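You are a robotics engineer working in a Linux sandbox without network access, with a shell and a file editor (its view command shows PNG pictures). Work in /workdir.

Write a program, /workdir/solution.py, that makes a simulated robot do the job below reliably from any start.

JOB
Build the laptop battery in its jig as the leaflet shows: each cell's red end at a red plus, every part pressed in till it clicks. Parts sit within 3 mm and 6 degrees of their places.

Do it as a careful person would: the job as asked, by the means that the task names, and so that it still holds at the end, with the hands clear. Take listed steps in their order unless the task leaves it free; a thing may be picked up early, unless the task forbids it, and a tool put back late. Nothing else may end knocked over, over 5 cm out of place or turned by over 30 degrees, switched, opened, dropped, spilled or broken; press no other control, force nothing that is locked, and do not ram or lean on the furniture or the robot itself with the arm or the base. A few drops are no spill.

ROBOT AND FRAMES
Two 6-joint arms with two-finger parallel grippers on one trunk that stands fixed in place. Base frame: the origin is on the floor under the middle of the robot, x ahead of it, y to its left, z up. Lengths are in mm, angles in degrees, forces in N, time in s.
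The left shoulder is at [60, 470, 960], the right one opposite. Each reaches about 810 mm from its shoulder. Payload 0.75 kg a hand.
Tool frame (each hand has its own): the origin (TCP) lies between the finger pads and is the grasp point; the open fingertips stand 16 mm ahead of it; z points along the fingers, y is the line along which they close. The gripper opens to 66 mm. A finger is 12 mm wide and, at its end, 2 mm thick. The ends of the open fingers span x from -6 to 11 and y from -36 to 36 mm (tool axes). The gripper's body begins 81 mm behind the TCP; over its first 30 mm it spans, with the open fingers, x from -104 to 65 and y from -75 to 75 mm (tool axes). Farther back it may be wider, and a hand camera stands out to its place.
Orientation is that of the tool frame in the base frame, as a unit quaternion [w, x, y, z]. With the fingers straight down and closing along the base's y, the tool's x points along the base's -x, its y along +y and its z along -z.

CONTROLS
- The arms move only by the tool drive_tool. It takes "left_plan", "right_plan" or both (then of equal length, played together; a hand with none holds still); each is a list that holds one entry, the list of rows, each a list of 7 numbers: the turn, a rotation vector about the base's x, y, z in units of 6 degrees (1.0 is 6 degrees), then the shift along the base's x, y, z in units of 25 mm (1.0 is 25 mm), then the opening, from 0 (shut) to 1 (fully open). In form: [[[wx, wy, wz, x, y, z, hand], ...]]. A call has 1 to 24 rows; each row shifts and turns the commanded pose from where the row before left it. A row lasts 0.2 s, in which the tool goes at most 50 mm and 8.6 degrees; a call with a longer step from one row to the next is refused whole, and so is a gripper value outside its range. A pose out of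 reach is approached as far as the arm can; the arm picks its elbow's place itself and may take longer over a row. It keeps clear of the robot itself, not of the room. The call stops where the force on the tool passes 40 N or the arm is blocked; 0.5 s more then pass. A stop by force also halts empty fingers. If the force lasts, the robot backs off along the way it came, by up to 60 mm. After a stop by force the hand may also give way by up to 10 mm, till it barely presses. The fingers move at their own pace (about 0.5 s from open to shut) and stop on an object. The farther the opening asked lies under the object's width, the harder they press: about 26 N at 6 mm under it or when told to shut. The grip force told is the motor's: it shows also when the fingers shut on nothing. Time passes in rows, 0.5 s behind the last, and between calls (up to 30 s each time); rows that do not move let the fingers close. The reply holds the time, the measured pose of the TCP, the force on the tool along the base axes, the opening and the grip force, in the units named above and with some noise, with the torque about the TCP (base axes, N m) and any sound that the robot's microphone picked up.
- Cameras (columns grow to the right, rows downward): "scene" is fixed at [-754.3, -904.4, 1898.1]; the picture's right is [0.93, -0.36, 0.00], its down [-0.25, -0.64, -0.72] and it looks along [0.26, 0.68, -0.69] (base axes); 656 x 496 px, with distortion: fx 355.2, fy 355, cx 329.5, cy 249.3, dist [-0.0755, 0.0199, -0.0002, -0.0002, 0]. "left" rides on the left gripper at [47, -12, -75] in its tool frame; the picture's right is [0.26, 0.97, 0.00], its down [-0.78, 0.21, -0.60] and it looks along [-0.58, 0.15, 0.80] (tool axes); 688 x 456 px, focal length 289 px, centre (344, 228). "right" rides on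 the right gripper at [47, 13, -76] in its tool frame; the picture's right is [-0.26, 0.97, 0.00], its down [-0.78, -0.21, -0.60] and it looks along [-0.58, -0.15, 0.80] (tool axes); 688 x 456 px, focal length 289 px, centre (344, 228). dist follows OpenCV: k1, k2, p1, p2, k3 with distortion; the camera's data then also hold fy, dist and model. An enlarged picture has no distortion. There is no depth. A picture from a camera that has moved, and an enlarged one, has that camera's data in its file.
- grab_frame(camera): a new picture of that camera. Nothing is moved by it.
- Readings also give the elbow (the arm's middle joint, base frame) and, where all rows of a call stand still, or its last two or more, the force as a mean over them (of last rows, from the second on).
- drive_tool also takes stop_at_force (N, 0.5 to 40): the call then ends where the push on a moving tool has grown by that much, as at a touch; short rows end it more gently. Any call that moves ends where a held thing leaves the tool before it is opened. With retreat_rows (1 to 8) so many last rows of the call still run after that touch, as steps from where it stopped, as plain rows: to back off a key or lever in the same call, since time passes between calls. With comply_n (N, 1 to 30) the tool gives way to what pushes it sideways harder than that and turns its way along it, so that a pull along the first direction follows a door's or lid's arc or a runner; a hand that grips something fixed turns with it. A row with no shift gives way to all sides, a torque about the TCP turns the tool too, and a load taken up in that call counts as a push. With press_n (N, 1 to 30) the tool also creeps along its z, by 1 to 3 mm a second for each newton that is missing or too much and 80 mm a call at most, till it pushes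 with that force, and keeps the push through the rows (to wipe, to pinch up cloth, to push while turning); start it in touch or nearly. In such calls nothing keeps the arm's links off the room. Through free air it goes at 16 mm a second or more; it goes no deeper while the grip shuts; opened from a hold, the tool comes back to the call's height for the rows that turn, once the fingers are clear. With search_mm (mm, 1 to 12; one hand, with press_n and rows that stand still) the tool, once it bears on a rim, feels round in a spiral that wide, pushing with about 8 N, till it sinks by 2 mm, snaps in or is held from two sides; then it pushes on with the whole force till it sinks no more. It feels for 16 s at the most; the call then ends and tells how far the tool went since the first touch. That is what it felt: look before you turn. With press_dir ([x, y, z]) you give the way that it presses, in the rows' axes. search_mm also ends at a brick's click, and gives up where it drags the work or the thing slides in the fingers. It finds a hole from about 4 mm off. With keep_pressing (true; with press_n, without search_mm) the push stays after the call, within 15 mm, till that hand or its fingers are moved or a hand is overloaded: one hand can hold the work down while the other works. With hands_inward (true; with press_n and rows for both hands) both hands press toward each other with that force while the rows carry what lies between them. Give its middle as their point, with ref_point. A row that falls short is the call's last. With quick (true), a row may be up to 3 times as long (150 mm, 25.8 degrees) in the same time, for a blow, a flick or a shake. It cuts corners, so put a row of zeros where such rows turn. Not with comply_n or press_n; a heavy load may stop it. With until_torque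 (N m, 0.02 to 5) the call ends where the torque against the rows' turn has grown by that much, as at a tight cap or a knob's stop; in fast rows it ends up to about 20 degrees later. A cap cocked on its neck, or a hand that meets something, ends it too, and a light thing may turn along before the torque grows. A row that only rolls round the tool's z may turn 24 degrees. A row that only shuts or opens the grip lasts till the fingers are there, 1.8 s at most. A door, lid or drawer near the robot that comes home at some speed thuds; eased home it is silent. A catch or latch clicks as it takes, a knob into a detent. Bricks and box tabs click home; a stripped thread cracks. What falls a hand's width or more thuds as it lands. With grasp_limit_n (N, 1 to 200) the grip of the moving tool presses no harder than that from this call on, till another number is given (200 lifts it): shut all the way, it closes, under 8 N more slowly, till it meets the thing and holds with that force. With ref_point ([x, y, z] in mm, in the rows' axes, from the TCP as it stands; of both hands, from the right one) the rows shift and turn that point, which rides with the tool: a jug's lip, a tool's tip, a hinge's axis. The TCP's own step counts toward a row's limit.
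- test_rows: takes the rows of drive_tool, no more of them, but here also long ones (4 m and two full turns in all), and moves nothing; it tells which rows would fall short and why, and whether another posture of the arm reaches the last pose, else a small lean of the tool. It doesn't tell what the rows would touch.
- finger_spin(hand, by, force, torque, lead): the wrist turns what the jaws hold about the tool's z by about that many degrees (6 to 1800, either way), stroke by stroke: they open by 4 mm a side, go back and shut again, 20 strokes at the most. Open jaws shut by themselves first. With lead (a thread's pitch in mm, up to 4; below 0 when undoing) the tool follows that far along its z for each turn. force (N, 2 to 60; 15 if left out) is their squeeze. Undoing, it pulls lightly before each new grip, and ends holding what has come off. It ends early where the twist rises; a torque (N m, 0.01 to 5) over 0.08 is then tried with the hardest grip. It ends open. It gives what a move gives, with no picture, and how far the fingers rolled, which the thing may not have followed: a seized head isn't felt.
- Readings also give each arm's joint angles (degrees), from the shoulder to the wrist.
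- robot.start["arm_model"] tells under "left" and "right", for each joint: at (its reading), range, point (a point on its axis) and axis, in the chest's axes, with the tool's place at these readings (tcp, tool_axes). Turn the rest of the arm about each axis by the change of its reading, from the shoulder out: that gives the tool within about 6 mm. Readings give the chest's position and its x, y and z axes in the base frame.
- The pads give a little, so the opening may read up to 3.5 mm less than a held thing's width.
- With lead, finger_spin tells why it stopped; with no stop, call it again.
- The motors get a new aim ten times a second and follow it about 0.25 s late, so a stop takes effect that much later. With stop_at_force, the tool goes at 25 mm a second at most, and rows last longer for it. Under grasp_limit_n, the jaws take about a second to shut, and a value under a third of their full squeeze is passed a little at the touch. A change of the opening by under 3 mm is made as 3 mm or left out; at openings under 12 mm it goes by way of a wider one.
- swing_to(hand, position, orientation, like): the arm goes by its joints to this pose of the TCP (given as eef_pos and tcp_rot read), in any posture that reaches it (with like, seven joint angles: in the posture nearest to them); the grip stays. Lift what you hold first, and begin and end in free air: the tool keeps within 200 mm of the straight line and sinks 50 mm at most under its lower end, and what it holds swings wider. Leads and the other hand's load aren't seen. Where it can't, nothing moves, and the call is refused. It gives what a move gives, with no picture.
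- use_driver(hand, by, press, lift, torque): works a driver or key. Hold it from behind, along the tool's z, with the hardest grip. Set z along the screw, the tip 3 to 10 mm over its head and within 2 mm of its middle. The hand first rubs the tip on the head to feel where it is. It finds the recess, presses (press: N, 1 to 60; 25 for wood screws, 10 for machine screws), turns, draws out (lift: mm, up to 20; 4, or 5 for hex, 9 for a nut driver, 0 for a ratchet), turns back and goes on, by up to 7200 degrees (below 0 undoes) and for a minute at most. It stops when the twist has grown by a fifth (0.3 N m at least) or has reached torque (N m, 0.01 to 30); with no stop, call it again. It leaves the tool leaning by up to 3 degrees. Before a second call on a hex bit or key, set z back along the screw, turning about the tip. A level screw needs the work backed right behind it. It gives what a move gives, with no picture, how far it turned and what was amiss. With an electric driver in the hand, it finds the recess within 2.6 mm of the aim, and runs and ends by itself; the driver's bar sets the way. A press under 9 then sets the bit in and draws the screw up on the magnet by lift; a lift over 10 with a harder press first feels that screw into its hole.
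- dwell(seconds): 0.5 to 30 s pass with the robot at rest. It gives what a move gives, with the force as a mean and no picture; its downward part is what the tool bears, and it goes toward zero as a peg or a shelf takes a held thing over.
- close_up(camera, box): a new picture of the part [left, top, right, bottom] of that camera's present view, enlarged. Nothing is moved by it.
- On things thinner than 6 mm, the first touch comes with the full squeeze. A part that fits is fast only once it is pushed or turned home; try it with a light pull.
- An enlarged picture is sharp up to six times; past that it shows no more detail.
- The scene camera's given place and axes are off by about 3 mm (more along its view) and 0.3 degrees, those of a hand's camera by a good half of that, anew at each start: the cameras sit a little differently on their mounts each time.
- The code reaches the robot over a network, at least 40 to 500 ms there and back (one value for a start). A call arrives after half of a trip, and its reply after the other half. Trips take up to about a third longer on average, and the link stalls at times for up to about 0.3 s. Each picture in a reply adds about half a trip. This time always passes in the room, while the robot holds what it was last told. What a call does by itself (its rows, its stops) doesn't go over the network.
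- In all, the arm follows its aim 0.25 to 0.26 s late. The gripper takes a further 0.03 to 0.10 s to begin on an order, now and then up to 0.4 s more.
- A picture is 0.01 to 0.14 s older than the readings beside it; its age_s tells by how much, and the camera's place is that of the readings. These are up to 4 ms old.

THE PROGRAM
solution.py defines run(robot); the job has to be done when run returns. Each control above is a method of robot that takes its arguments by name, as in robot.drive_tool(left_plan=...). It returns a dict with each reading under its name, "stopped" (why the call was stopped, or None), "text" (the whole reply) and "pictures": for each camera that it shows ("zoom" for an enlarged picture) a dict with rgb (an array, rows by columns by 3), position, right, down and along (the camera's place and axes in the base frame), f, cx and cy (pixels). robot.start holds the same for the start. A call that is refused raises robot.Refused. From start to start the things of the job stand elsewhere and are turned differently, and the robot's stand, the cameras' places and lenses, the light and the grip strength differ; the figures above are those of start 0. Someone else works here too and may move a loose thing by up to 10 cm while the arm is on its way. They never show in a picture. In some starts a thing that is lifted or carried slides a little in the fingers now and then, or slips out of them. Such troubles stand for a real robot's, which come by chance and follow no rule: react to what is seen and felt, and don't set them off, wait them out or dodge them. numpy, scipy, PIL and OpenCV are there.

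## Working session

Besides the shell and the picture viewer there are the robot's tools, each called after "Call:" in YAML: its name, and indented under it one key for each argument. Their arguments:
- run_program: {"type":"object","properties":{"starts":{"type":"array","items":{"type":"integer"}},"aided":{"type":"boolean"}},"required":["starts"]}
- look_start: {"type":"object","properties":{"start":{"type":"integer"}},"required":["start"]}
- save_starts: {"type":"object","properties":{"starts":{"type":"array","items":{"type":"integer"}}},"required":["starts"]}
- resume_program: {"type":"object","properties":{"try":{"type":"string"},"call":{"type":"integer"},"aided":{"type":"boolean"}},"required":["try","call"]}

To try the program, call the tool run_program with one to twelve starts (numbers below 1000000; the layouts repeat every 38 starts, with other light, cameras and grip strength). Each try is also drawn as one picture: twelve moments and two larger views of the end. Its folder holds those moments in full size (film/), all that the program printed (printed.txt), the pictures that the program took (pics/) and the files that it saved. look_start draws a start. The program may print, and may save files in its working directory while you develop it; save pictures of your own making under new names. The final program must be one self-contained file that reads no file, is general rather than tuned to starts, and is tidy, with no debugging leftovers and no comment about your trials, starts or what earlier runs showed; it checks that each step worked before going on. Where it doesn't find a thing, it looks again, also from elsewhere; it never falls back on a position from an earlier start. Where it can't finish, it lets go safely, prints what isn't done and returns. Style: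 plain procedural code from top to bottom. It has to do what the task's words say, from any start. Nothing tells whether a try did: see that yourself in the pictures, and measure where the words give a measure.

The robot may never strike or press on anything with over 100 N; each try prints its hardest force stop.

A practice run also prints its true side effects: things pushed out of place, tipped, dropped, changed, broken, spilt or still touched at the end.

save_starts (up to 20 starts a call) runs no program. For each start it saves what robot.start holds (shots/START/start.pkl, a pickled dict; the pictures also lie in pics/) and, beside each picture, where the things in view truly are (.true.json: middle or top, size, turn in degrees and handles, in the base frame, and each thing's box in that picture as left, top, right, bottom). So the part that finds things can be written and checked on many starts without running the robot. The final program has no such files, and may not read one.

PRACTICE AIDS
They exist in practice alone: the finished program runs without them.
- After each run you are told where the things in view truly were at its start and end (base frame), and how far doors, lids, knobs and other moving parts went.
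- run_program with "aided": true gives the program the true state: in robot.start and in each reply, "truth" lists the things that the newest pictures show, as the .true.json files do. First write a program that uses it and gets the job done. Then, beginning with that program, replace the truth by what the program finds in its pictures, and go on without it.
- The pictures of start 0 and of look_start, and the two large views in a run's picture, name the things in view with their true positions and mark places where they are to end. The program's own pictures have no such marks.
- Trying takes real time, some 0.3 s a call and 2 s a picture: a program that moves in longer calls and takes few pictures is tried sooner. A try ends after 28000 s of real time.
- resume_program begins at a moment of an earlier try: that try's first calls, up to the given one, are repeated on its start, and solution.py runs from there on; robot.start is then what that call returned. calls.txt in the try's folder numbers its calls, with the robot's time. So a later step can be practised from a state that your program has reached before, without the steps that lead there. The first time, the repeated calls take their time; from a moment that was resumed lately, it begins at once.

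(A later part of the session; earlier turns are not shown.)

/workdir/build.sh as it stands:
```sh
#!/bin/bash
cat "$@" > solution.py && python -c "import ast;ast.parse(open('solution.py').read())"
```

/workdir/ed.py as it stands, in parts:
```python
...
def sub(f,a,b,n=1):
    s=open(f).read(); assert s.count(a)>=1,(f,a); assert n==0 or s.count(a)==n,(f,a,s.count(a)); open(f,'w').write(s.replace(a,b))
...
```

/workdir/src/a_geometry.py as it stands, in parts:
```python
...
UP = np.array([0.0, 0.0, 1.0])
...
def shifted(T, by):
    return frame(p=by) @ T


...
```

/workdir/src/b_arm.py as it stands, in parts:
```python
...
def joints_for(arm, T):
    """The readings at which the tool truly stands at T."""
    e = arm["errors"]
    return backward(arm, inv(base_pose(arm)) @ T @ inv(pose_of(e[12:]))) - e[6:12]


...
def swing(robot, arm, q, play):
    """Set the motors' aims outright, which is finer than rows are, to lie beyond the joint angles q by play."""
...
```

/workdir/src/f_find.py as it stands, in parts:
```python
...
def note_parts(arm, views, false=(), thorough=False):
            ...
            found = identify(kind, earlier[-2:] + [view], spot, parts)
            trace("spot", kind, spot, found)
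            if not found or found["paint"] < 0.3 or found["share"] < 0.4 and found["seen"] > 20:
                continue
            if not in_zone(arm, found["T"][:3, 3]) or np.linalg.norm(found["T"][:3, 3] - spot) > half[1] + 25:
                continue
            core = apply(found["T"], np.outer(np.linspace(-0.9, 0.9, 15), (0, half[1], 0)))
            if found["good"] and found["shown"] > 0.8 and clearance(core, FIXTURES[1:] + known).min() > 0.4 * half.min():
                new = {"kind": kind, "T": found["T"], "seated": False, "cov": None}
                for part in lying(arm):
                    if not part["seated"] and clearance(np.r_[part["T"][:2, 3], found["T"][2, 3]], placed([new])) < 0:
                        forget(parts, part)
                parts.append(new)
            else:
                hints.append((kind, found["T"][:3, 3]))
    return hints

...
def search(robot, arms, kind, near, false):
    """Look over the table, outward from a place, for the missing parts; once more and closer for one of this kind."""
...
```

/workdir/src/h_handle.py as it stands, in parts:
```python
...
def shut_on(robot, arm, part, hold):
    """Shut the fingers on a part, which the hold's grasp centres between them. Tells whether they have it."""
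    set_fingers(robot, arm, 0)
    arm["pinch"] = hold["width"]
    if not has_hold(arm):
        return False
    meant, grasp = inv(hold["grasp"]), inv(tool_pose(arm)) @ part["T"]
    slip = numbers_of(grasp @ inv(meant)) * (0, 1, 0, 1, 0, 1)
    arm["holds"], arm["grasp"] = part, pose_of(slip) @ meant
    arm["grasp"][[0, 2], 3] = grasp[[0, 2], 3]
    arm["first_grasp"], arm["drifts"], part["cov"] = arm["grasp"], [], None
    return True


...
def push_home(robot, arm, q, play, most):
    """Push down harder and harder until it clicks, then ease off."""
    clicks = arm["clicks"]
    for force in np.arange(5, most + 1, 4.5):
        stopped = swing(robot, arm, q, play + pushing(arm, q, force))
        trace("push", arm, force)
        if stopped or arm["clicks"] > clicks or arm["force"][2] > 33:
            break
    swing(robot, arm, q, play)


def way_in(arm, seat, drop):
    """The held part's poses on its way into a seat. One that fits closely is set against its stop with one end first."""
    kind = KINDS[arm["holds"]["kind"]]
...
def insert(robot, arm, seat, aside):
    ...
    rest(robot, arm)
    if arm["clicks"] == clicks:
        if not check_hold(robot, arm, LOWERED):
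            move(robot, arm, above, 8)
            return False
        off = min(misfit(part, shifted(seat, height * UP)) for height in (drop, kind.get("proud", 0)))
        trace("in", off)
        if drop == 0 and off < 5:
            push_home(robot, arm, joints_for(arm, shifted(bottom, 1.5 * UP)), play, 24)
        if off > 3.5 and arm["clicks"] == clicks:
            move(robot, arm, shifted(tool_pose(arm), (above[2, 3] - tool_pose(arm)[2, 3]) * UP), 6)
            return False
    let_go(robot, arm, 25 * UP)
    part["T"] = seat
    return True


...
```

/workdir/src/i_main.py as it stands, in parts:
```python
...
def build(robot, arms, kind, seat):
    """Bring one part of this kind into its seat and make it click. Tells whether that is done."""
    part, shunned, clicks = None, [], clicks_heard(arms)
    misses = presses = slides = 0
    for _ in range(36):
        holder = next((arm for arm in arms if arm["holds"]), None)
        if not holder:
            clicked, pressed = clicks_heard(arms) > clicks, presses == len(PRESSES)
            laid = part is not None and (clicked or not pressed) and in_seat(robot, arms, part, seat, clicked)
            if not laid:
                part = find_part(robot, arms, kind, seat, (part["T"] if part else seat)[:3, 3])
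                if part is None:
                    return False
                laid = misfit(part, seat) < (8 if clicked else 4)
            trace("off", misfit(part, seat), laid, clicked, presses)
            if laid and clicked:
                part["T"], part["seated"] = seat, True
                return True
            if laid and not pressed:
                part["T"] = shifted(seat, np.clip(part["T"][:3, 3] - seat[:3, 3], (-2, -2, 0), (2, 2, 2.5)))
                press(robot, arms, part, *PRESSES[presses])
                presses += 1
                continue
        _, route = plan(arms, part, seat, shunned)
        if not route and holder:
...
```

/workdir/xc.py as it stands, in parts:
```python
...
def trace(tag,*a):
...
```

```bash
cd /workdir && for d in runs/031* runs/030*; do echo "## $d $(grep 'seen lid' $d/trace.txt | tail -n 1 | cut -c1-170)"; done; sed -n '/^78[0-9] /,$p' runs/031_start45/trace.txt | cut -c1-190; ls runs/031_start45; tail -n 30 runs/031_start45/calls.txt | cut -c1-200
```

```text
## runs/031_start13 793    seen lid share 0.98 seen 250 sur 0.2 paint 0.78/0.59 [-0.07 -0.02 -0.03  0.28 -0.01 18.71] true [1, 0, 19] -90.0/0
## runs/031_start17 775    seen lid share 0.89 seen 284 sur 0.6 paint 0.77/0.59 [ 0.18 -0.31  0.36  0.41 -0.16 18.39] true [1, 0, 19] -90.0/0
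## runs/031_start18 819    seen lid share 0.99 seen 274 sur 0.1 paint 0.77/0.59 [-0.03 -0.03  0.3   0.1  -0.06 18.52] true [0, 0, 19] -90.0/0
## runs/031_start19 758    seen lid share 1.00 seen 247 sur 0.7 paint 0.73/0.50 [ 0.02  0.19 -0.03  0.43  0.28 18.79] true [1, 1, 19] -90.0/0
## runs/031_start38 850    seen lid share 1.00 seen 274 sur 0.1 paint 0.78/0.59 [ 0.07  0.09  0.15 -0.18  0.14 18.6 ] true [0, 0, 19] -90.0/0
## runs/031_start41 720    seen lid share 0.98 seen 293 sur 0.6 paint 0.76/0.58 [-0.03  0.28  0.06  0.58 -0.09 18.46] true [1, 0, 19] -90.0/0
## runs/031_start45 799    seen lid share 0.94 seen 344 sur 1.6 paint 0.79/0.62 [-0.15 -0.02 -0.22  0.36 -0.48 19.27] true [0, -1, 20] -90.0/0
## runs/031_start46 762    seen lid share 0.99 seen 273 sur 0.4 paint 0.72/0.59 [ 0.09 -0.11 -0.13  0.08 -0.41 18.73] true [0, -1, 19] -90.0/0
## runs/031_start47 771    seen lid share 0.98 seen 284 sur 0.7 paint 0.77/0.59 [-0.13  0.26 -0.04  0.56 -0.21 18.4 ] true [1, 0, 19] -90.0/0
## runs/031_start51 812    seen lid share 0.97 seen 249 sur 0.3 paint 0.78/0.59 [-0.12 -0.13 -0.26  0.29 -0.02 18.7 ] true [1, 0, 19] -90.0/0
## runs/031_start57 735    seen lid share 0.98 seen 249 sur 0.8 paint 0.71/0.47 [-0.13  0.06 -0.01  0.26  0.46 18.79] true [0, 1, 19] -90.0/0
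## runs/031_start8 
## runs/030_start1 743    seen lid share 0.99 seen 267 sur 0.2 paint 0.78/0.59 [ 0.11  0.18 -0.05  0.13  0.28 18.53] true [0, 0, 19] -90.0/0
## runs/030_start10 767    seen lid share 0.98 seen 246 sur 0.5 paint 0.76/0.56 [ 0.02 -0.46 -0.16  0.13  0.11 18.86] true [0, 0, 19] -90.0/0
## runs/030_start11 685    seen lid share 0.99 seen 275 sur 0.6 paint 0.78/0.59 [ 0.07 -0.06 -0.01  0.37 -0.46 18.68] true [1, -1, 19] -90.0/0
## runs/030_start12 750    seen lid share 0.99 seen 280 sur 0.3 paint 0.76/0.56 [-0.04  0.26  0.19  0.26  0.14 18.29] true [0, 0, 19] -90.0/0
## runs/030_start14 734    seen lid share 1.00 seen 270 sur 0.9 paint 0.78/0.59 [ 0.14 -0.1  -0.17  0.24 -0.23 18.91] true [0, 0, 19] -90.0/0
## runs/030_start15 784    seen lid share 0.98 seen 259 sur 1.4 paint 0.74/0.53 [-0.13 -0.1  -0.02  0.47  0.12 18.48] true [1, 0, 19] -90.0/0
## runs/030_start16 772    seen lid share 0.96 seen 305 sur 2.0 paint 0.77/0.59 [ 0.04 -0.14  0.    0.05 -0.28 18.6 ] true [0, 0, 19] -90.0/0
## runs/030_start2 777    seen lid share 0.90 seen 297 sur 2.1 paint 0.78/0.62 [-0.13  0.57 -0.04  0.23 -0.14 18.64] true [1, -1, 19] -90.0/0
## runs/030_start4 847    seen lid share 0.97 seen 256 sur 0.4 paint 0.75/0.53 [-0.12 -0.23  0.02 -0.21 -0.38 18.61] true [0, 0, 19] -90.0/0
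## runs/030_start5 764    seen lid share 0.98 seen 273 sur 0.4 paint 0.72/0.50 [-0.08 -0.09 -0.25  0.3  -0.18 18.73] true [0, 0, 19] -90.0/0
## runs/030_start6 793    seen lid share 0.96 seen 276 sur 0.6 paint 0.79/0.62 [-0.09  0.07 -0.11  0.51 -0.28 18.63] true [1, 0, 19] -90.0/0
## runs/030_start8 857    seen lid share 1.00 seen 260 sur 0.2 paint 0.76/0.56 [ 0.11 -0.1   0.23  0.08 -0.06 18.75] true [1, 0, 19] 90.0/0
781        settle [-0.15  0.24  0.08 -0.28 -0.11 -0.09]
784        settle [ 0.2  -0.12  0.14 -0.42 -0.05 -0.53]
785      lower want [-0.  0.  5.] is [ 0.21 -0.11  0.11 -0.13 -0.14  5.05] F [0.4 0.6 2.2]
786      lower want [-0.   0.  -1.5] is [ 0.06 -0.18 -0.09  0.25 -0.45  1.5 ] F [0.3 2.6 6. ]
788        look l [ -48.   39.   88.  -17.   43. -130.] share 0.97 seen 205 sur 0.9 [ 0.05 -0.04  0.01  0.08 -0.08 -0.04] 
788    held grasp share 0.95 seen 237 sur 2.1 paint 0.54/0.33 w 55.5 d [-0.27  0.87  0.21] [ 0.5   0.14 -0.09] at [ 0.2  -0.41 20.18] true [0, -1, 20] -90.0/0
788 in 1.5311162565276586
789      push 5.0 tip [ 0.29 28.99 17.2 ] F [-1.4  2.7  8.4]
790      push 9.5 tip [ 0.31 28.93 17.1 ] F [ 1.   1.2 11.7]
791      push 14.0 tip [ 0.28 29.08 16.82] F [ 2.2 -0.9 16. ]
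792      push 18.5 tip [ 0.28 29.09 16.73] F [-2.9  3.9 16.1]
793      push 23.0 tip [ 0.26 29.13 16.29] F [-0.3  0.6 18.7]
795   !! ['heard: snap'] None left [-1.   29.82 15.68] [-2.3   3.34  2.82]
799        look l [-48.  26.  89. -18.  52. -41.] share 0.83 seen 405 sur 1.1 [-0.08  0.    0.07  0.07 -0.24  0.1 ] 
799    seen lid share 0.94 seen 344 sur 1.6 paint 0.79/0.62 [-0.15 -0.02 -0.22  0.36 -0.48 19.27] true [0, -1, 20] -90.0/0
799 off 0.0 True True 0
799 ========= lid [ 0.   0.  18.5] cpu 163 t 1461.1
calls.txt
film
film.png
log.pkl
pics
printed.txt
solution.py
trace.txt
771 1431.7 s drive_tool
772 1432.5 s swing_to
773 1433.4 s swing_to
774 1434.5 s dwell
775 1435.6 s swing_to
776 1436.4 s swing_to
777 1437.5 s dwell
778 1438.4 s swing_to
779 1439.3 s swing_to
780 1440.4 s dwell
781 1441.3 s swing_to
782 1442.2 s swing_to
783 1443.3 s dwell
784 1444.2 s swing_to
785 1445.0 s swing_to
786 1446.1 s dwell
787 1446.2 s grab_frame
788 1447.4 s swing_to
789 1448.2 s swing_to
790 1449.2 s swing_to
791 1450.0 s swing_to
792 1450.9 s swing_to
793 1451.7 s swing_to
794 1453.3 s drive_tool
795 1455.4 s drive_tool
796 1457.0 s drive_tool
797 1461.1 s drive_tool
798 1461.2 s grab_frame
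799 1467.1 s drive_tool
800 1470.7 s drive_tool
```

```bash
cd /workdir && python - <<'E'
import re,glob,collections
cnt=collections.Counter()
for f in sorted(glob.glob('runs/03[01]*/trace.txt')):
    L=open(f).read().split('\n'); kind=None
    for i,l in enumerate(L):
        if ' PLAN ' in l: kind=l.split()[2]
        if 'snap' in l:
            n=l.split()[0]; nx=L[i+1]
            how='push' if ' push ' in nx and nx.split()[0]==n else 'lower' if ' lower ' in nx and nx.split()[0]==n else 'touch' if ' touch ' in nx and nx.split()[0]==n else 'other'
            cnt[kind,how]+=1
            if how=='other': print(f,kind); print('\n'.join(x[:170] for x in L[i-2:i+4]))
print(cnt)
E
```

```text
runs/030_start5/trace.txt plate
261      lower want [-0.  0.  9.] is [ 0.06  0.15  0.35 -0.57 -0.47  9.28] F [0.6 1.9 3. ]
262      lower want [-0.   0.  -1.5] is [ 0.22  0.04  0.4   0.33 -0.15  1.27] F [0.6 1.1 7.3]
263   !! ['heard: snap'] None right [ -4.55 -35.75  12.95] [-4.83 -3.36  6.9 ]
268        look r [ 44.  32.  89.   2.  59. -95.] share 0.74 seen 1073 sur 0.9 [-0.03 -0.   -0.02 -0.18 -0.07 -0.19] 
268    seen plate share 0.92 seen 110 sur 0.4 paint 0.62/0.58 [ -0.26   0.48  90.3   -4.65 -35.46  12.14] true [-5, -35, 12] 90.0/0
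268 off 0.10064612192813349 True True 0
runs/031_start38/trace.txt plate
374      lower want [0. 0. 9.] is [ 0.06  0.01  0.26  0.67 -0.08  9.79] F [-0.1 -1.2  3.6]
375      lower want [ 0.   0.  -1.5] is [-0.02  0.14  0.19 -0.05 -0.54  4.08] F [-0.3 -0.5  9.1]
376   !! ['heard: snap'] None left [-4.34 35.42 17.15] [ 1.54 -2.86  9.54]
381        look l [-41.  48.  59.   6.  75. -81.] share 0.78 seen 1089 sur 0.6 [-0.05  0.04 -0.03 -0.05 -0.03 -0.05] 
381    seen plate share 0.86 seen 119 sur 0.2 paint 0.62/0.58 [-0.15 -0.16 89.77 -4.14 35.68 12.11] true [-4, 36, 12] -90.0/0
381 off 0.1653143807833826 True True 0
runs/031_start38/trace.txt cell
618    held grasp share 0.87 seen 116 sur 0.2 paint 0.56/0.75 w 17.0 d [-0.02  1.29  0.08] [ 0.15 -0.   -0.28] at [-15.36 -70.31  17.81] true [-15, -71, 19] -90.0/1
618 in 0.7307775673131542
619   !! ['heard: snap'] None left [-17.79 -60.22  17.07] [-11.84  13.2    2.1 ]
627        look r [42. 52. 53. 12. 65. 55.] share 0.84 seen 916 sur 2.8 [-0.03  0.02 -0.02  0.19 -0.3  -0.06] 
627    seen cell share 0.98 seen 108 sur 0.9 paint 0.53/0.92 [ -0.68   0.     0.03 -15.33 -70.42  12.09] true [-15, -71, 12] -90.0/0
627 off 0.10268943294344303 True True 0
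runs/031_start45/trace.txt lid
792      push 18.5 tip [ 0.28 29.09 16.73] F [-2.9  3.9 16.1]
793      push 23.0 tip [ 0.26 29.13 16.29] F [-0.3  0.6 18.7]
795   !! ['heard: snap'] None left [-1.   29.82 15.68] [-2.3   3.34  2.82]
799        look l [-48.  26.  89. -18.  52. -41.] share 0.83 seen 405 sur 1.1 [-0.08  0.    0.07  0.07 -0.24  0.1 ] 
799    seen lid share 0.94 seen 344 sur 1.6 paint 0.79/0.62 [-0.15 -0.02 -0.22  0.36 -0.48 19.27] true [0, -1, 20] -90.0/0
799 off 0.0 True True 0
Counter({('cell', 'push'): 135, ('plate', 'push'): 45, ('connector', 'push'): 24, ('controller', 'push'): 23, ('lid', 'push'): 22, ('cell', 'touch'): 4, ('plate', 'other'): 2, ('controller', 'lower'): 1, ('plate', 'lower'): 1, ('cell', 'other'): 1, ('lid', 'other'): 1, ('cell', 'lower'): 1})
```

```bash
cd /workdir && cp solution.py /tmp/sol_keep.py && cat > solution.py <<'E'
def run(robot):
    def go(rows, **k):
        r = robot.drive_tool(left_plan=[rows], **k)
        print(r["left_eef_pos"], r["left_contact_force"], r["stopped"], [l for l in r["text"].split("\n") if "heard" in l],
              [t["centre"] for t in r.get("truth", []) if t["name"] == "battery lid"])
    print(robot.start["left_eef_pos"], robot.start["left_tcp_rot"])
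    go([[0,0,0,0,0,0.4,0.93]]*3+[[0,0,0,0,0,0,0.93]]*3)
    go([[0,0,0,0,0,0,0]]*5)
    for k in range(16):
        go([[0,0,0,0,0,-0.1,0]]+[[0,0,0,0,0,0,0]]*3)
    go([[0,0,0,0,0,1,0]]*3)
E
```

```text
(no output)
```

Call:
resume_program:
  try: "031_start45"
  call: 795
  aided: true

```text
start 45: the program ran to its end; ended at 1483 s after 19 calls; force stops 0; side effects: none; picture: runs/032_start45/film.png
truly, at the start (base frame, mm): controller board middle [300.0, -71.0, 750.0], turned 83.0 degrees; battery connector middle [289.0, -345.0, 745.0], turned -67.0 degrees; contact plate middle [328.0, -153.0, 757.0], turned -90.0 degrees; contact plate middle [328.0, -203.0, 757.0], turned -90.0 degrees; battery cell middle [285.0, 327.0, 757.0], turned -90.0 degrees; battery cell middle [368.0, 292.0, 757.0], turned 90.0 degrees; battery cell middle [418.0, 292.0, 757.0], turned -90.0 degrees; battery cell middle [270.0, 166.0, 757.0], turned -58.0 degrees; battery cell middle [368.0, 202.0, 757.0], turned -90.0 degrees; battery cell middle [418.0, 202.0, 757.0], turned -90.0 degrees; battery lid middle [492.0, 36.0, 755.0], turned -100.0 degrees; battery shell middle [377.0, 22.0, 758.0], turned -90.0 degrees; battery parts board middle [413.0, 22.0, 748.0], turned -90.0 degrees
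truly, at the end (base frame, mm): battery connector middle [405.0, 21.0, 760.0], turned -91.0 degrees; battery cell middle [353.0, 92.0, 760.0], turned -90.0 degrees; battery cell middle [353.0, -50.0, 760.0], turned -90.0 degrees; battery cell middle [353.0, 21.0, 760.0], turned -90.0 degrees; battery cell middle [375.0, 21.0, 760.0], turned -90.0 degrees; battery cell middle [375.0, 92.0, 760.0], turned -90.0 degrees; battery lid middle [368.0, 21.0, 768.0], turned -90.0 degrees; battery shell middle [377.0, 21.0, 758.0], turned -90.0 degrees; battery parts board middle [413.0, 22.0, 748.0], turned -90.0 degrees; battery leaflet middle [760.0, 19.0, 873.0], turned -92.0 degrees
[371.0, 60.1, 809.1] [0.112, 0.719, -0.679, 0.092]
[371.4, 58.7, 839.4] [0.7, 0.6, -4.8] None [] [[368.0, 21.0, 768.0]]
[372.8, 58.1, 841.4] [1.7, -0.9, -3.8] None [] [[368.0, 21.0, 768.0]]
[372.9, 57.8, 841.5] [2.5, -2.6, -2.0] None [] [[368.0, 21.0, 768.0]]
[374.1, 56.5, 841.8] [5.1, -4.5, -0.1] None [] [[368.0, 21.0, 768.0]]
[374.8, 55.7, 842.1] [3.3, -4.7, -0.6] None [] [[368.0, 21.0, 768.0]]
[374.9, 55.5, 841.8] [1.9, -2.6, 1.6] None [] [[368.0, 21.0, 768.0]]
[375.4, 55.0, 841.9] [2.2, -2.2, 1.4] None [] [[368.0, 21.0, 768.0]]
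[375.8, 54.7, 841.2] [1.2, -1.2, 3.4] None [] [[368.0, 21.0, 768.0]]
[375.8, 54.5, 838.2] [1.8, -1.4, 2.6] None [] [[368.0, 21.0, 768.0]]
[375.9, 54.2, 836.1] [-0.3, -0.5, 2.2] None [] [[368.0, 21.0, 768.0]]
[375.7, 54.6, 834.0] [0.2, -1.2, 2.8] None [] [[368.0, 21.0, 768.0]]
[375.9, 54.5, 831.0] [0.8, -0.4, 3.9] None [] [[368.0, 21.0, 768.0]]
[376.1, 54.1, 828.6] [0.5, -0.6, 3.0] None [] [[368.0, 21.0, 768.0]]
[375.9, 54.5, 825.6] [-0.2, 1.1, 1.9] None [] [[368.0, 21.0, 768.0]]
[376.0, 54.2, 823.6] [1.6, -0.5, 3.4] None [] [[368.0, 21.0, 768.0]]
[375.8, 54.1, 821.0] [0.3, -0.5, 3.4] None [] [[368.0, 21.0, 768.0]]
[375.5, 54.3, 818.1] [1.2, -1.6, 2.1] None [] [[368.0, 21.0, 768.0]]
[376.0, 54.2, 816.0] [1.9, -0.8, 2.6] None [] [[368.0, 21.0, 768.0]]
[372.3, 58.2, 873.3] [0.7, 0.3, -4.0] None [] [[368.0, 21.0, 768.0]]
```

```bash
cd /workdir && sed -i 's/range(16)/range(27)/' solution.py
```

```text
(no output)
```

Call:
resume_program:
  try: "031_start45"
  call: 795
  aided: true

```text
start 45: the program ran to its end; ended at 1499 s after 30 calls; force stops 0; side effects: none; picture: runs/033_start45/film.png
truly, at the start (base frame, mm): controller board middle [300.0, -71.0, 750.0], turned 83.0 degrees; battery connector middle [289.0, -345.0, 745.0], turned -67.0 degrees; contact plate middle [328.0, -153.0, 757.0], turned -90.0 degrees; contact plate middle [328.0, -203.0, 757.0], turned -90.0 degrees; battery cell middle [285.0, 327.0, 757.0], turned -90.0 degrees; battery cell middle [368.0, 292.0, 757.0], turned 90.0 degrees; battery cell middle [418.0, 292.0, 757.0], turned -90.0 degrees; battery cell middle [270.0, 166.0, 757.0], turned -58.0 degrees; battery cell middle [368.0, 202.0, 757.0], turned -90.0 degrees; battery cell middle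 [418.0, 202.0, 757.0], turned -90.0 degrees; battery lid middle [492.0, 36.0, 755.0], turned -100.0 degrees; battery shell middle [377.0, 22.0, 758.0], turned -90.0 degrees; battery parts board middle [413.0, 22.0, 748.0], turned -90.0 degrees
truly, at the end (base frame, mm): battery connector middle [405.0, 21.0, 760.0], turned -91.0 degrees; battery lid middle [368.0, 22.0, 768.0], turned -90.0 degrees; battery shell middle [377.0, 21.0, 758.0], turned -90.0 degrees; battery parts board middle [413.0, 22.0, 748.0], turned -90.0 degrees; battery leaflet middle [760.0, 19.0, 873.0], turned -92.0 degrees
[371.0, 60.1, 809.1] [0.112, 0.719, -0.679, 0.092]
[371.3, 58.8, 839.4] [0.7, 0.5, -4.8] None [] [[368.0, 21.0, 768.0]]
[372.8, 58.1, 841.4] [1.7, -1.0, -3.8] None [] [[368.0, 21.0, 768.0]]
[372.9, 57.8, 841.5] [2.6, -2.6, -1.9] None [] [[368.0, 21.0, 768.0]]
[373.8, 56.9, 841.7] [1.9, -0.9, 0.0] None [] [[368.0, 21.0, 768.0]]
[374.7, 55.7, 842.1] [2.3, -3.6, -0.5] None [] [[368.0, 21.0, 768.0]]
[375.5, 55.0, 842.4] [2.3, -2.6, 1.5] None [] [[368.0, 21.0, 768.0]]
[375.4, 55.1, 841.5] [2.9, -2.2, 2.0] None [] [[368.0, 21.0, 768.0]]
[375.7, 54.9, 841.1] [0.8, -0.7, 3.2] None [] [[368.0, 21.0, 768.0]]
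[376.1, 54.2, 838.9] [1.0, -0.3, 3.0] None [] [[368.0, 21.0, 768.0]]
[375.8, 54.4, 837.0] [1.0, 0.1, 2.7] None [] [[368.0, 21.0, 768.0]]
[375.4, 54.9, 832.7] [-1.2, 1.0, 2.6] None [] [[368.0, 21.0, 768.0]]
[375.8, 54.6, 831.6] [0.7, -0.9, 3.2] None [] [[368.0, 21.0, 768.0]]
[375.8, 54.5, 828.9] [0.7, 0.5, 2.7] None [] [[368.0, 21.0, 768.0]]
[376.2, 54.0, 826.7] [1.0, -0.5, 3.1] None [] [[368.0, 21.0, 768.0]]
[375.8, 54.3, 822.8] [0.4, -0.8, 3.3] None [] [[368.0, 21.0, 768.0]]
[376.1, 54.1, 821.9] [1.1, -1.7, 2.9] None [] [[368.0, 21.0, 768.0]]
[375.5, 54.5, 818.2] [-0.6, 0.0, 3.2] None [] [[368.0, 21.0, 768.0]]
[375.9, 54.3, 816.0] [0.4, -1.1, 3.4] None [] [[368.0, 21.0, 768.0]]
[375.4, 54.8, 812.7] [1.5, -1.9, 3.4] None [] [[368.0, 21.0, 768.0]]
[375.5, 54.6, 810.5] [0.3, -1.0, 2.9] None [] [[368.0, 21.0, 768.0]]
[375.4, 54.4, 808.4] [0.1, -1.4, 3.7] None [] [[368.0, 21.0, 768.0]]
[375.7, 54.2, 806.1] [1.3, -0.8, 3.6] None [] [[368.0, 21.0, 768.0]]
[375.1, 55.0, 803.5] [-0.4, 0.0, 2.6] None [] [[368.0, 21.0, 768.0]]
[375.1, 54.7, 801.5] [0.9, -2.1, 2.9] None [] [[368.0, 21.0, 768.0]]
[375.3, 54.8, 798.2] [0.3, -1.9, 2.5] None [] [[368.0, 21.0, 768.0]]
[375.5, 54.7, 795.7] [1.2, -1.5, 3.5] None [] [[368.0, 21.0, 768.0]]
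[375.5, 54.3, 793.6] [0.7, -1.0, 3.7] None [] [[368.0, 21.0, 768.0]]
[375.7, 54.1, 793.3] [1.4, -1.2, 6.8] None [] [[369.0, 21.0, 768.0]]
[376.0, 53.8, 793.2] [-0.7, 1.4, 8.5] None [] [[369.0, 21.0, 768.0]]
[371.2, 59.2, 845.9] [0.2, 0.0, -4.9] None [] [[368.0, 22.0, 768.0]]
```

```bash
cd /workdir && sed -i 's/range(27)/range(37)/' solution.py
```

```text
(no output)
```

Call:
resume_program:
  try: "031_start45"
  call: 795
  aided: true

```text
start 45: the program ran to its end; ended at 1513 s after 40 calls; force stops 0; side effects: none; picture: runs/034_start45/film.png
truly, at the start (base frame, mm): controller board middle [300.0, -71.0, 750.0], turned 83.0 degrees; battery connector middle [289.0, -345.0, 745.0], turned -67.0 degrees; contact plate middle [328.0, -153.0, 757.0], turned -90.0 degrees; contact plate middle [328.0, -203.0, 757.0], turned -90.0 degrees; battery cell middle [285.0, 327.0, 757.0], turned -90.0 degrees; battery cell middle [368.0, 292.0, 757.0], turned 90.0 degrees; battery cell middle [418.0, 292.0, 757.0], turned -90.0 degrees; battery cell middle [270.0, 166.0, 757.0], turned -58.0 degrees; battery cell middle [368.0, 202.0, 757.0], turned -90.0 degrees; battery cell middle [418.0, 202.0, 757.0], turned -90.0 degrees; battery lid middle [492.0, 36.0, 755.0], turned -100.0 degrees; battery shell middle [377.0, 22.0, 758.0], turned -90.0 degrees; battery parts board middle [413.0, 22.0, 748.0], turned -90.0 degrees
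truly, at the end (base frame, mm): battery connector middle [405.0, 22.0, 760.0], turned -91.0 degrees; battery lid middle [368.0, 21.0, 767.0], turned -90.0 degrees; battery shell middle [377.0, 21.0, 758.0], turned -90.0 degrees; battery parts board middle [413.0, 22.0, 748.0], turned -90.0 degrees; battery leaflet middle [760.0, 19.0, 873.0], turned -92.0 degrees
842.1] [3.3, -4.7, -0.6] None [] [[368.0, 21.0, 768.0]]
[374.9, 55.5, 841.8] [1.9, -2.6, 1.6] None [] [[368.0, 21.0, 768.0]]
[375.4, 55.0, 841.9] [2.2, -2.2, 1.4] None [] [[368.0, 21.0, 768.0]]
[375.8, 54.7, 841.2] [1.2, -1.2, 3.4] None [] [[368.0, 21.0, 768.0]]
[375.8, 54.5, 838.2] [1.8, -1.4, 2.6] None [] [[368.0, 21.0, 768.0]]
[375.9, 54.2, 836.1] [-0.3, -0.5, 2.2] None [] [[368.0, 21.0, 768.0]]
[375.8, 54.5, 833.9] [0.2, -1.2, 2.8] None [] [[368.0, 21.0, 768.0]]
[376.0, 54.4, 831.0] [1.3, -0.7, 3.6] None [] [[368.0, 21.0, 768.0]]
[375.9, 54.2, 828.6] [0.8, -0.9, 2.5] None [] [[368.0, 21.0, 768.0]]
[375.7, 54.5, 825.6] [0.4, 0.2, 2.6] None [] [[368.0, 21.0, 768.0]]
[376.0, 54.2, 823.7] [0.6, -0.1, 2.9] None [] [[368.0, 21.0, 768.0]]
[375.8, 54.1, 821.4] [0.9, -1.0, 3.7] None [] [[368.0, 21.0, 768.0]]
[375.5, 54.0, 818.0] [0.7, -0.9, 3.5] None [] [[368.0, 21.0, 768.0]]
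[375.7, 54.3, 815.8] [0.7, -0.2, 3.7] None [] [[368.0, 21.0, 768.0]]
[375.5, 54.7, 812.5] [1.8, -0.7, 3.5] None [] [[368.0, 21.0, 768.0]]
[375.6, 54.6, 810.7] [1.1, -0.5, 3.3] None [] [[368.0, 21.0, 768.0]]
[375.8, 54.3, 808.4] [1.0, -1.3, 2.6] None [] [[368.0, 21.0, 768.0]]
[375.6, 54.2, 806.1] [0.3, -0.8, 2.6] None [] [[368.0, 21.0, 768.0]]
[375.1, 54.9, 803.8] [0.7, -1.1, 3.2] None [] [[368.0, 21.0, 768.0]]
[375.2, 54.7, 801.7] [1.0, -0.7, 4.0] None [] [[368.0, 21.0, 768.0]]
[375.3, 54.4, 798.5] [1.9, -0.6, 3.1] None [] [[368.0, 21.0, 768.0]]
[375.3, 54.7, 796.0] [0.7, -1.2, 2.5] None [] [[368.0, 21.0, 768.0]]
[375.6, 54.2, 793.6] [0.4, -1.9, 3.5] None [] [[368.0, 21.0, 768.0]]
[375.9, 53.8, 793.3] [1.3, -0.6, 5.7] None [] [[369.0, 21.0, 768.0]]
[376.0, 53.7, 793.2] [-0.3, 1.2, 8.8] None [] [[369.0, 21.0, 768.0]]
[376.1, 53.7, 793.0] [-3.4, 4.1, 13.6] None [] [[369.0, 21.0, 768.0]]
[376.3, 53.5, 792.9] [-3.0, 6.2, 15.2] None [] [[369.0, 21.0, 768.0]]
[377.1, 52.7, 793.0] [-3.0, 5.3, 17.1] None [] [[369.0, 21.0, 768.0]]
[377.4, 52.4, 792.7] [-2.9, 6.2, 19.9] None [] [[369.0, 21.0, 767.0]]
[377.7, 52.0, 791.9] [-6.3, 8.3, 23.0] None ['heard: snap'] [[369.0, 21.0, 767.0]]
[378.2, 51.1, 791.7] [-5.2, 8.9, 24.2] None [] [[369.0, 21.0, 767.0]]
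[378.5, 50.4, 791.9] [-6.7, 11.0, 26.5] None [] [[369.0, 21.0, 767.0]]
[378.9, 49.9, 791.9] [-6.7, 10.2, 27.8] None [] [[369.0, 21.0, 767.0]]
[379.1, 49.8, 791.6] [-11.4, 14.9, 32.3] None [] [[369.0, 21.0, 767.0]]
[379.5, 49.3, 791.6] [-11.3, 17.2, 33.1] None [] [[369.0, 21.0, 767.0]]
[371.1, 59.3, 821.1] [0.0, 0.6, -5.1] None [] [[368.0, 21.0, 767.0]]
```

```bash
cd /workdir && python - <<'E'
import re,glob,collections,numpy as np
D=collections.defaultdict(list)
for f in sorted(glob.glob('runs/03[01]*/trace.txt')):
    L=open(f).read().split('\n')
    for i,l in enumerate(L):
        m=re.match(r'(\d+) off ([\d.e-]+) (True|False) (True|False) (\d+)',l)
        if m and ' seen ' in L[i-1] and m.group(3)=='True':
            s=L[i-1]; kind=s.split()[2]
            v=[float(x) for x in re.findall(r'-?\d+\.?\d*',re.search(r'\[(.*?)\]',s).group(1))]
            t=re.search(r'true \[(.*?)\]',s)
            tz=int(t.group(1).split(',')[2]) if t else -99
            D[kind,m.group(4)].append((v[5],tz,f.split('/')[1],m.group(1),v[0],v[1]))
for k in sorted(D):
    z=np.array([d[0] for d in D[k]]); print(k,len(z),'z pct',np.percentile(z,[0,5,50,95,100]).round(2),collections.Counter(d[1] for d in D[k]))
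    if k[1]=='True':
        for d in sorted(D[k])[-3:]: print('     ',d)
E
```

```text
('cell', 'False') 139 z pct [11.49 11.67 11.98 12.51 13.35] Counter({12: 139})
('cell', 'True') 140 z pct [11.67 11.75 11.96 12.65 13.6 ] Counter({12: 140})
      (13.03, 12, '031_start18', '489', -0.35, 0.0)
      (13.28, 12, '031_start13', '695', -0.06, 0.0)
      (13.6, 12, '030_start1', '371', 0.0, -0.0)
('connector', 'False') 5 z pct [11.59 11.63 11.78 11.93 11.95] Counter({13: 5})
('connector', 'True') 24 z pct [11.39 11.47 11.6  11.81 11.92] Counter({12: 24})
      (11.76, 12, '030_start11', '187', 0.13, -0.05)
      (11.82, 12, '030_start6', '245', 0.05, 0.12)
      (11.92, 12, '030_start10', '241', -0.07, -0.29)
('controller', 'False') 8 z pct [11.95 12.03 12.26 12.44 12.45] Counter({13: 8})
('controller', 'True') 24 z pct [11.78 11.95 12.14 12.44 12.53] Counter({12: 24})
      (12.42, 12, '031_start47', '152', -0.04, 0.22)
      (12.44, 12, '030_start12', '149', -0.07, 0.2)
      (12.53, 12, '031_start41', '139', 0.06, 0.85)
('lid', 'False') 6 z pct [19.31 19.31 19.42 19.63 19.64] Counter({20: 6})
('lid', 'True') 23 z pct [18.29 18.39 18.64 18.9  19.27] Counter({19: 22, 20: 1})
      (18.86, 19, '030_start10', '767', 0.02, -0.46)
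      (18.91, 19, '030_start14', '734', 0.14, -0.1)
      (19.27, 20, '031_start45', '799', -0.15, -0.02)
('plate', 'False') 6 z pct [12.02 12.09 12.36 13.4  13.73] Counter({14: 6})
('plate', 'True') 48 z pct [12.   12.11 12.24 12.64 13.94] Counter({12: 48})
      (12.69, 12, '030_start5', '321', 0.5, -0.42)
      (12.75, 12, '030_start4', '324', 0.61, -0.32)
      (13.94, 12, '030_start10', '299', -0.17, 0.29)
```

```bash
cd /workdir && cat > solution.py <<'E'
def run(robot):
    def go(rows, **k):
        r = robot.drive_tool(left_plan=[rows], **k)
        print(r["left_eef_pos"], r["left_contact_force"], r["left_width"], r["stopped"], [l for l in r["text"].split("\n") if "heard" in l],
              [t["centre"] for t in r.get("truth", []) if t["name"] == "battery lid"])
    print(robot.start["text"])
    go([[0,0,0,0,0,0.4,0.93]]*3+[[0,0,0,0,0,0,0.93]]*3)
E
```

```text
(no output)
```

Call:
resume_program:
  try: "031_start45"
  call: 794
  aided: true

```text
start 45: the program ran to its end; ended at 1455 s after 1 calls; force stops 0; side effects: pack lid is still touched; picture: runs/035_start45/film.png
truly, at the start (base frame, mm): controller board middle [300.0, -71.0, 750.0], turned 83.0 degrees; battery connector middle [289.0, -345.0, 745.0], turned -67.0 degrees; contact plate middle [328.0, -153.0, 757.0], turned -90.0 degrees; contact plate middle [328.0, -203.0, 757.0], turned -90.0 degrees; battery cell middle [285.0, 327.0, 757.0], turned -90.0 degrees; battery cell middle [368.0, 292.0, 757.0], turned 90.0 degrees; battery cell middle [418.0, 292.0, 757.0], turned -90.0 degrees; battery cell middle [270.0, 166.0, 757.0], turned -58.0 degrees; battery cell middle [368.0, 202.0, 757.0], turned -90.0 degrees; battery cell middle [418.0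, 202.0, 757.0], turned -90.0 degrees; battery lid middle [492.0, 36.0, 755.0], turned -100.0 degrees; battery shell middle [377.0, 22.0, 758.0], turned -90.0 degrees; battery parts board middle [413.0, 22.0, 748.0], turned -90.0 degrees
truly, at the end (base frame, mm): battery connector middle [405.0, 22.0, 760.0], turned -90.0 degrees; battery cell middle [352.0, 92.0, 760.0], turned -90.0 degrees; battery cell middle [353.0, -50.0, 760.0], turned -90.0 degrees; battery cell middle [352.0, 21.0, 760.0], turned -90.0 degrees; battery cell middle [375.0, 21.0, 760.0], turned -90.0 degrees; battery cell middle [374.0, 92.0, 760.0], turned -90.0 degrees; battery lid middle [367.0, 22.0, 772.0], turned -89.0 degrees; battery shell middle [377.0, 22.0, 758.0], turned -90.0 degrees; battery parts board middle [413.0, 22.0, 748.0], turned -90.0 degrees; battery leaflet middle [760.0, 19.0, 873.0], turned -92.0 degrees
time_s: 1452.8
left_eef_pos: [370.2, 61.7, 781.0]
left_tcp_rot: [0.113, 0.72, -0.68, 0.085]
left_contact_force: [-2.4, 3.1, 2.7]
left_mean force: [-2.14, 3.34, 3.02]
left_moment: [-0.09, -0.03, 0.08]
left_width: 59.3
left_grip_force: 0.1
left_joint angles: [48.1, 39.1, 0.0, 88.3, 17.9, 42.9, 129.3]
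left_elbow: [217.0, 295.1, 1155.1]
right_eef_pos: [320.3, -491.6, 981.4]
right_tcp_rot: [0.003, -0.677, 0.736, -0.002]
right_contact_force: [6.5, -0.5, 0.0]
right_mean force: [5.86, -0.01, 0.86]
right_moment: [0.02, -0.04, 0.06]
right_width: 65.7
right_grip_force: 0.1
right_joint angles: [-4.8, -16.5, 0.0, 122.7, 0.1, 73.5, -90.2]
right_elbow: [32.0, -467.9, 1265.2]
left joints allow a turn about the tool's z of: [300.0, -40.0]
chest position: [0.1, -0.1, 959.9]
chest axes: [[1.0, 0.0, 0.0], [0.0, 1.0, 0.0], [0.0, 0.0, 1.0]]
[365.6, 65.6, 797.0] [1.2, 0.5, -4.9] 62.7 None [] [[367.0, 22.0, 772.0]]
```

```bash
cd /workdir && grep -n "snap" runs/031_start45/trace.txt | cut -c1-120; cat > solution.py <<'E'
def run(robot):
    print(robot.start["text"])
E
sed -n 1,3p runs/031_start45/calls.txt
```

```text
210:240   !! ['heard: snap'] None left [22.12 -0.17 20.71] [ 0.9  0.  11.3]
256:312   !! ['heard: snap'] None left [36.88  0.03 13.93] [ 2.6 -2.8  9.5]
289:364   !! ['heard: snap'] None right [-13.52 -35.66  11.8 ] [-0.6 -0.1 13.1]
318:402   !! ['heard: snap'] None right [-14.78  35.13  12.79] [-3.1 -7.5  9.4]
357:464   !! ['heard: snap'] None right [  6.35 -70.37  20.75] [-2.7 -1.7 16. ]
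395:528   !! ['heard: snap'] None left [ 7.23 -0.23 21.05] [-1.2  2.5  9.3]
437:587   !! ['heard: snap'] None left [ 6.56 70.96 20.43] [-0.6  0.8 19. ]
473:640   !! ['heard: snap'] None right [-15.37 -71.12  20.84] [-0.5  0.2 12.4]
511:695   !! ['heard: snap'] None left [-16.14   0.02  20.78] [ 1.1 -1.8 15.1]
546:744   !! ['heard: snap'] None left [-15.91  72.36  20.63] [-0.6  2.2 10.5]
584:795   !! ['heard: snap'] None left [-1.   29.82 15.68] [-2.3   3.34  2.82]
1 5.6 s drive_tool
2 7.5 s drive_tool
3 10.6 s drive_tool
Exp 019: plate gripped by faces (width reads 2.9, grip 33 N), seat = (-4.5,+-35.5,12); detent starts 1 mm above seat; 'heard: snap' at ~8 N in-grip push (joint-space via swing_to works in contact). swing_to is Refused when aim out of reach.
xc.py = experiment harness (Spy robot, say, keep, true, begin).
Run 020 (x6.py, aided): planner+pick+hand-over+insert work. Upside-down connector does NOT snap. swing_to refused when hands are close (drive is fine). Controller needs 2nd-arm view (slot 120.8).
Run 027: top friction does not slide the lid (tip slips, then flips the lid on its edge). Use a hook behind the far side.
```

```bash
cd /workdir && grep -n "refused" runs/031_start45/trace.txt | cut -c1-80; sed -n 232,243p runs/031_start45/calls.txt; sed -n 200,213p runs/031_start45/trace.txt | cut -c1-150
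```

```text
242:291        refused [-39.32  50.92  56.85 -35.89  54.65  84.23]
232 454.8 s drive_tool
233 454.9 s grab_frame
234 456.0 s swing_to
235 456.9 s swing_to
236 458.0 s dwell
237 458.9 s swing_to
238 459.8 s swing_to
239 460.6 s swing_to
240 461.4 s swing_to
241 462.3 s swing_to
242 464.1 s drive_tool
243 466.0 s drive_tool
223      push 18.5 tip [20.99  1.65 13.78] F [-0.6  0.3  5.7]
224      push 23.0 tip [20.99  1.64 13.19] F [-0.7  2.1  8.2]
230        look l [-52.  48.  55.  -4.  78. -13.] share 0.73 seen 1102 sur 9.2 [-0.    0.11 -0.04 -1.02  0.42  0.01] 
230    seen controller share 0.88 seen 147 sur 0.2 paint 0.67/0.44 [  0.31  -0.09 179.86  22.08   0.18  12.18] true [22, 1, 13] -90.0/0
230 off 0.3850276120537217 True False 0
233        look l [-52.  52.  56.  -4.  73. -53.] share 0.78 seen 1713 sur 2.4 [-0.08 -0.05 -0.02 -0.2   0.19  0.2 ] 
236        settle [-0.18  0.03  0.01 -0.08 -0.42  0.74]
237      touch [22.08  0.18 21.18] tip [22.04 -0.2  22.59] F [ 1.7 -1.1  3.7]
238      push 5.0 tip [22.13 -0.2  22.01] F [-1.9  2.1  5.3]
239      push 9.5 tip [22.   -0.03 21.84] F [-0.1  1.3  9.7]
240   !! ['heard: snap'] None left [22.12 -0.17 20.71] [ 0.9  0.  11.3]
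240      push 14.0 tip [22.12 -0.17 20.71] F [ 0.9  0.  11.3]
245        look l [-50.  49.  51.  -3.  80. -51.] share 0.73 seen 1149 sur 1.4 [-0.06 -0.02 -0.04 -0.13 -0.13 -0.05] 
245    seen controller share 0.78 seen 178 sur 0.5 paint 0.65/0.44 [-0.05  0.61 -0.1  22.04 -0.13 12.27] true [22, 0, 12] -90.0/0
```

Call:
resume_program:
  try: "031_start45"
  call: 240
  aided: true

```text
start 45: the program ran to its end; ended at 462 s after 0 calls; force stops 0; side effects: pack controller is still touched; picture: runs/036_start45/film.png
truly, at the start (base frame, mm): controller board middle [300.0, -71.0, 750.0], turned 83.0 degrees; battery connector middle [289.0, -345.0, 745.0], turned -67.0 degrees; contact plate middle [328.0, -153.0, 757.0], turned -90.0 degrees; contact plate middle [328.0, -203.0, 757.0], turned -90.0 degrees; battery cell middle [285.0, 327.0, 757.0], turned -90.0 degrees; battery cell middle [368.0, 292.0, 757.0], turned 90.0 degrees; battery cell middle [418.0, 292.0, 757.0], turned -90.0 degrees; battery cell middle [270.0, 166.0, 757.0], turned -58.0 degrees; battery cell middle [368.0, 202.0, 757.0], turned -90.0 degrees; battery cell middle [418.0, 202.0, 757.0], turned -90.0 degrees; battery lid middle [492.0, 36.0, 755.0], turned -100.0 degrees; battery shell middle [377.0, 22.0, 758.0], turned -90.0 degrees; battery parts board middle [413.0, 22.0, 748.0], turned -90.0 degrees
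truly, at the end (base frame, mm): controller board middle [390.0, 22.0, 760.0], turned -90.0 degrees; battery cell middle [285.0, 327.0, 757.0], turned -90.0 degrees; battery cell middle [368.0, 292.0, 757.0], turned 90.0 degrees; battery cell middle [418.0, 292.0, 757.0], turned -90.0 degrees; battery cell middle [270.0, 165.0, 757.0], turned -58.0 degrees; battery cell middle [368.0, 202.0, 757.0], turned -90.0 degrees; battery cell middle [418.0, 202.0, 757.0], turned -90.0 degrees; battery lid middle [492.0, 36.0, 755.0], turned -100.0 degrees; battery shell middle [377.0, 22.0, 758.0], turned -90.0 degrees; battery parts board middle [413.0, 22.0, 748.0], turned -90.0 degrees; battery leaflet middle [760.0, 19.0, 873.0], turned -92.0 degrees
time_s: 461.4
left_eef_pos: [393.5, 25.3, 787.3]
left_tcp_rot: [-0.025, -0.02, 0.999, -0.017]
left_contact_force: [0.1, 0.7, 11.4]
left_moment: [0.06, 0.04, 0.07]
left_width: 0.0
left_grip_force: 25.4
left_joint angles: [51.9, 53.1, 0.0, 57.6, 3.8, 69.5, 52.7]
left_elbow: [230.1, 253.0, 1092.9]
right_eef_pos: [318.2, -490.7, 981.3]
right_tcp_rot: [0.005, 0.734, 0.679, 0.003]
right_contact_force: [5.8, -0.4, -0.5]
right_moment: [0.08, -0.05, -0.02]
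right_width: 29.6
right_grip_force: 0.0
right_joint angles: [-4.5, -17.2, 0.0, 123.3, -0.1, 73.1, 89.9]
right_elbow: [27.9, -467.9, 1263.9]
chest position: [-0.0, -0.1, 959.9]
chest axes: [[1.0, 0.0, 0.0001], [0.0, 1.0, 0.0001], [-0.0001, -0.0001, 1.0]]
heard: snap
```

```bash
cd /workdir && cat ed.py && cp -r src src_bak5 && cat > /tmp/e1.py <<'E'
from ed import *
sub(H,'''    """Push down harder and harder until it clicks, then ease off."""''','''    """Push down harder and harder until it clicks, then ease off. Tells whether it clicked under the push."""''')
sub(H,'''            break
    swing(robot, arm, q, play)


def way_in''','''            break
    clicked = arm["clicks"] > clicks
    swing(robot, arm, q, play)
    return clicked


def way_in''')
sub(H,'''            push_home(robot, arm, joints_for(arm, shifted(bottom, 1.5 * UP)), play, 24)''','''            part["pushed home"] = push_home(robot, arm, joints_for(arm, shifted(bottom, 1.5 * UP)), play, 24)''')
sub(H,'''    arm["first_grasp"], arm["drifts"], part["cov"] = arm["grasp"], [], None
''','''    arm["first_grasp"], arm["drifts"] = arm["grasp"], []
    part["cov"], part["pushed home"] = None, False
''')
sub(F,'''"seated": False, "cov": None}''','''"cov": None, "pushed home": False, "seated": False}''')
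sub(I,'''            if laid and clicked:
''','''            if laid and clicked and (presses or part["pushed home"]):
''')
sub(I,'''    """Bring one part of this kind into its seat and make it click. Tells whether that is done."""''','''    """Bring one part of this kind into its seat and make it click. Tells whether that is done.

    A click that did not come under a push counts only once the fingertips have pressed the part as well."""''')
E
PYTHONPATH=/workdir python /tmp/e1.py && ./build.sh src/*.py xc.py && echo ok
```

```text
B,C,D,E,F,G,H,I=['/workdir/src/'+x for x in('b_arm.py','c_models.py','d_vision.py','e_look.py','f_find.py','g_plan.py','h_handle.py','i_main.py')]
def sub(f,a,b,n=1):
    s=open(f).read(); assert s.count(a)>=1,(f,a); assert n==0 or s.count(a)==n,(f,a,s.count(a)); open(f,'w').write(s.replace(a,b))
def cut(f,a,b,new):
    s=open(f).read(); i=s.index(a); j=s.index(b,i) if b else len(s); open(f,'w').write(s[:i]+new+s[j:])
ok
```

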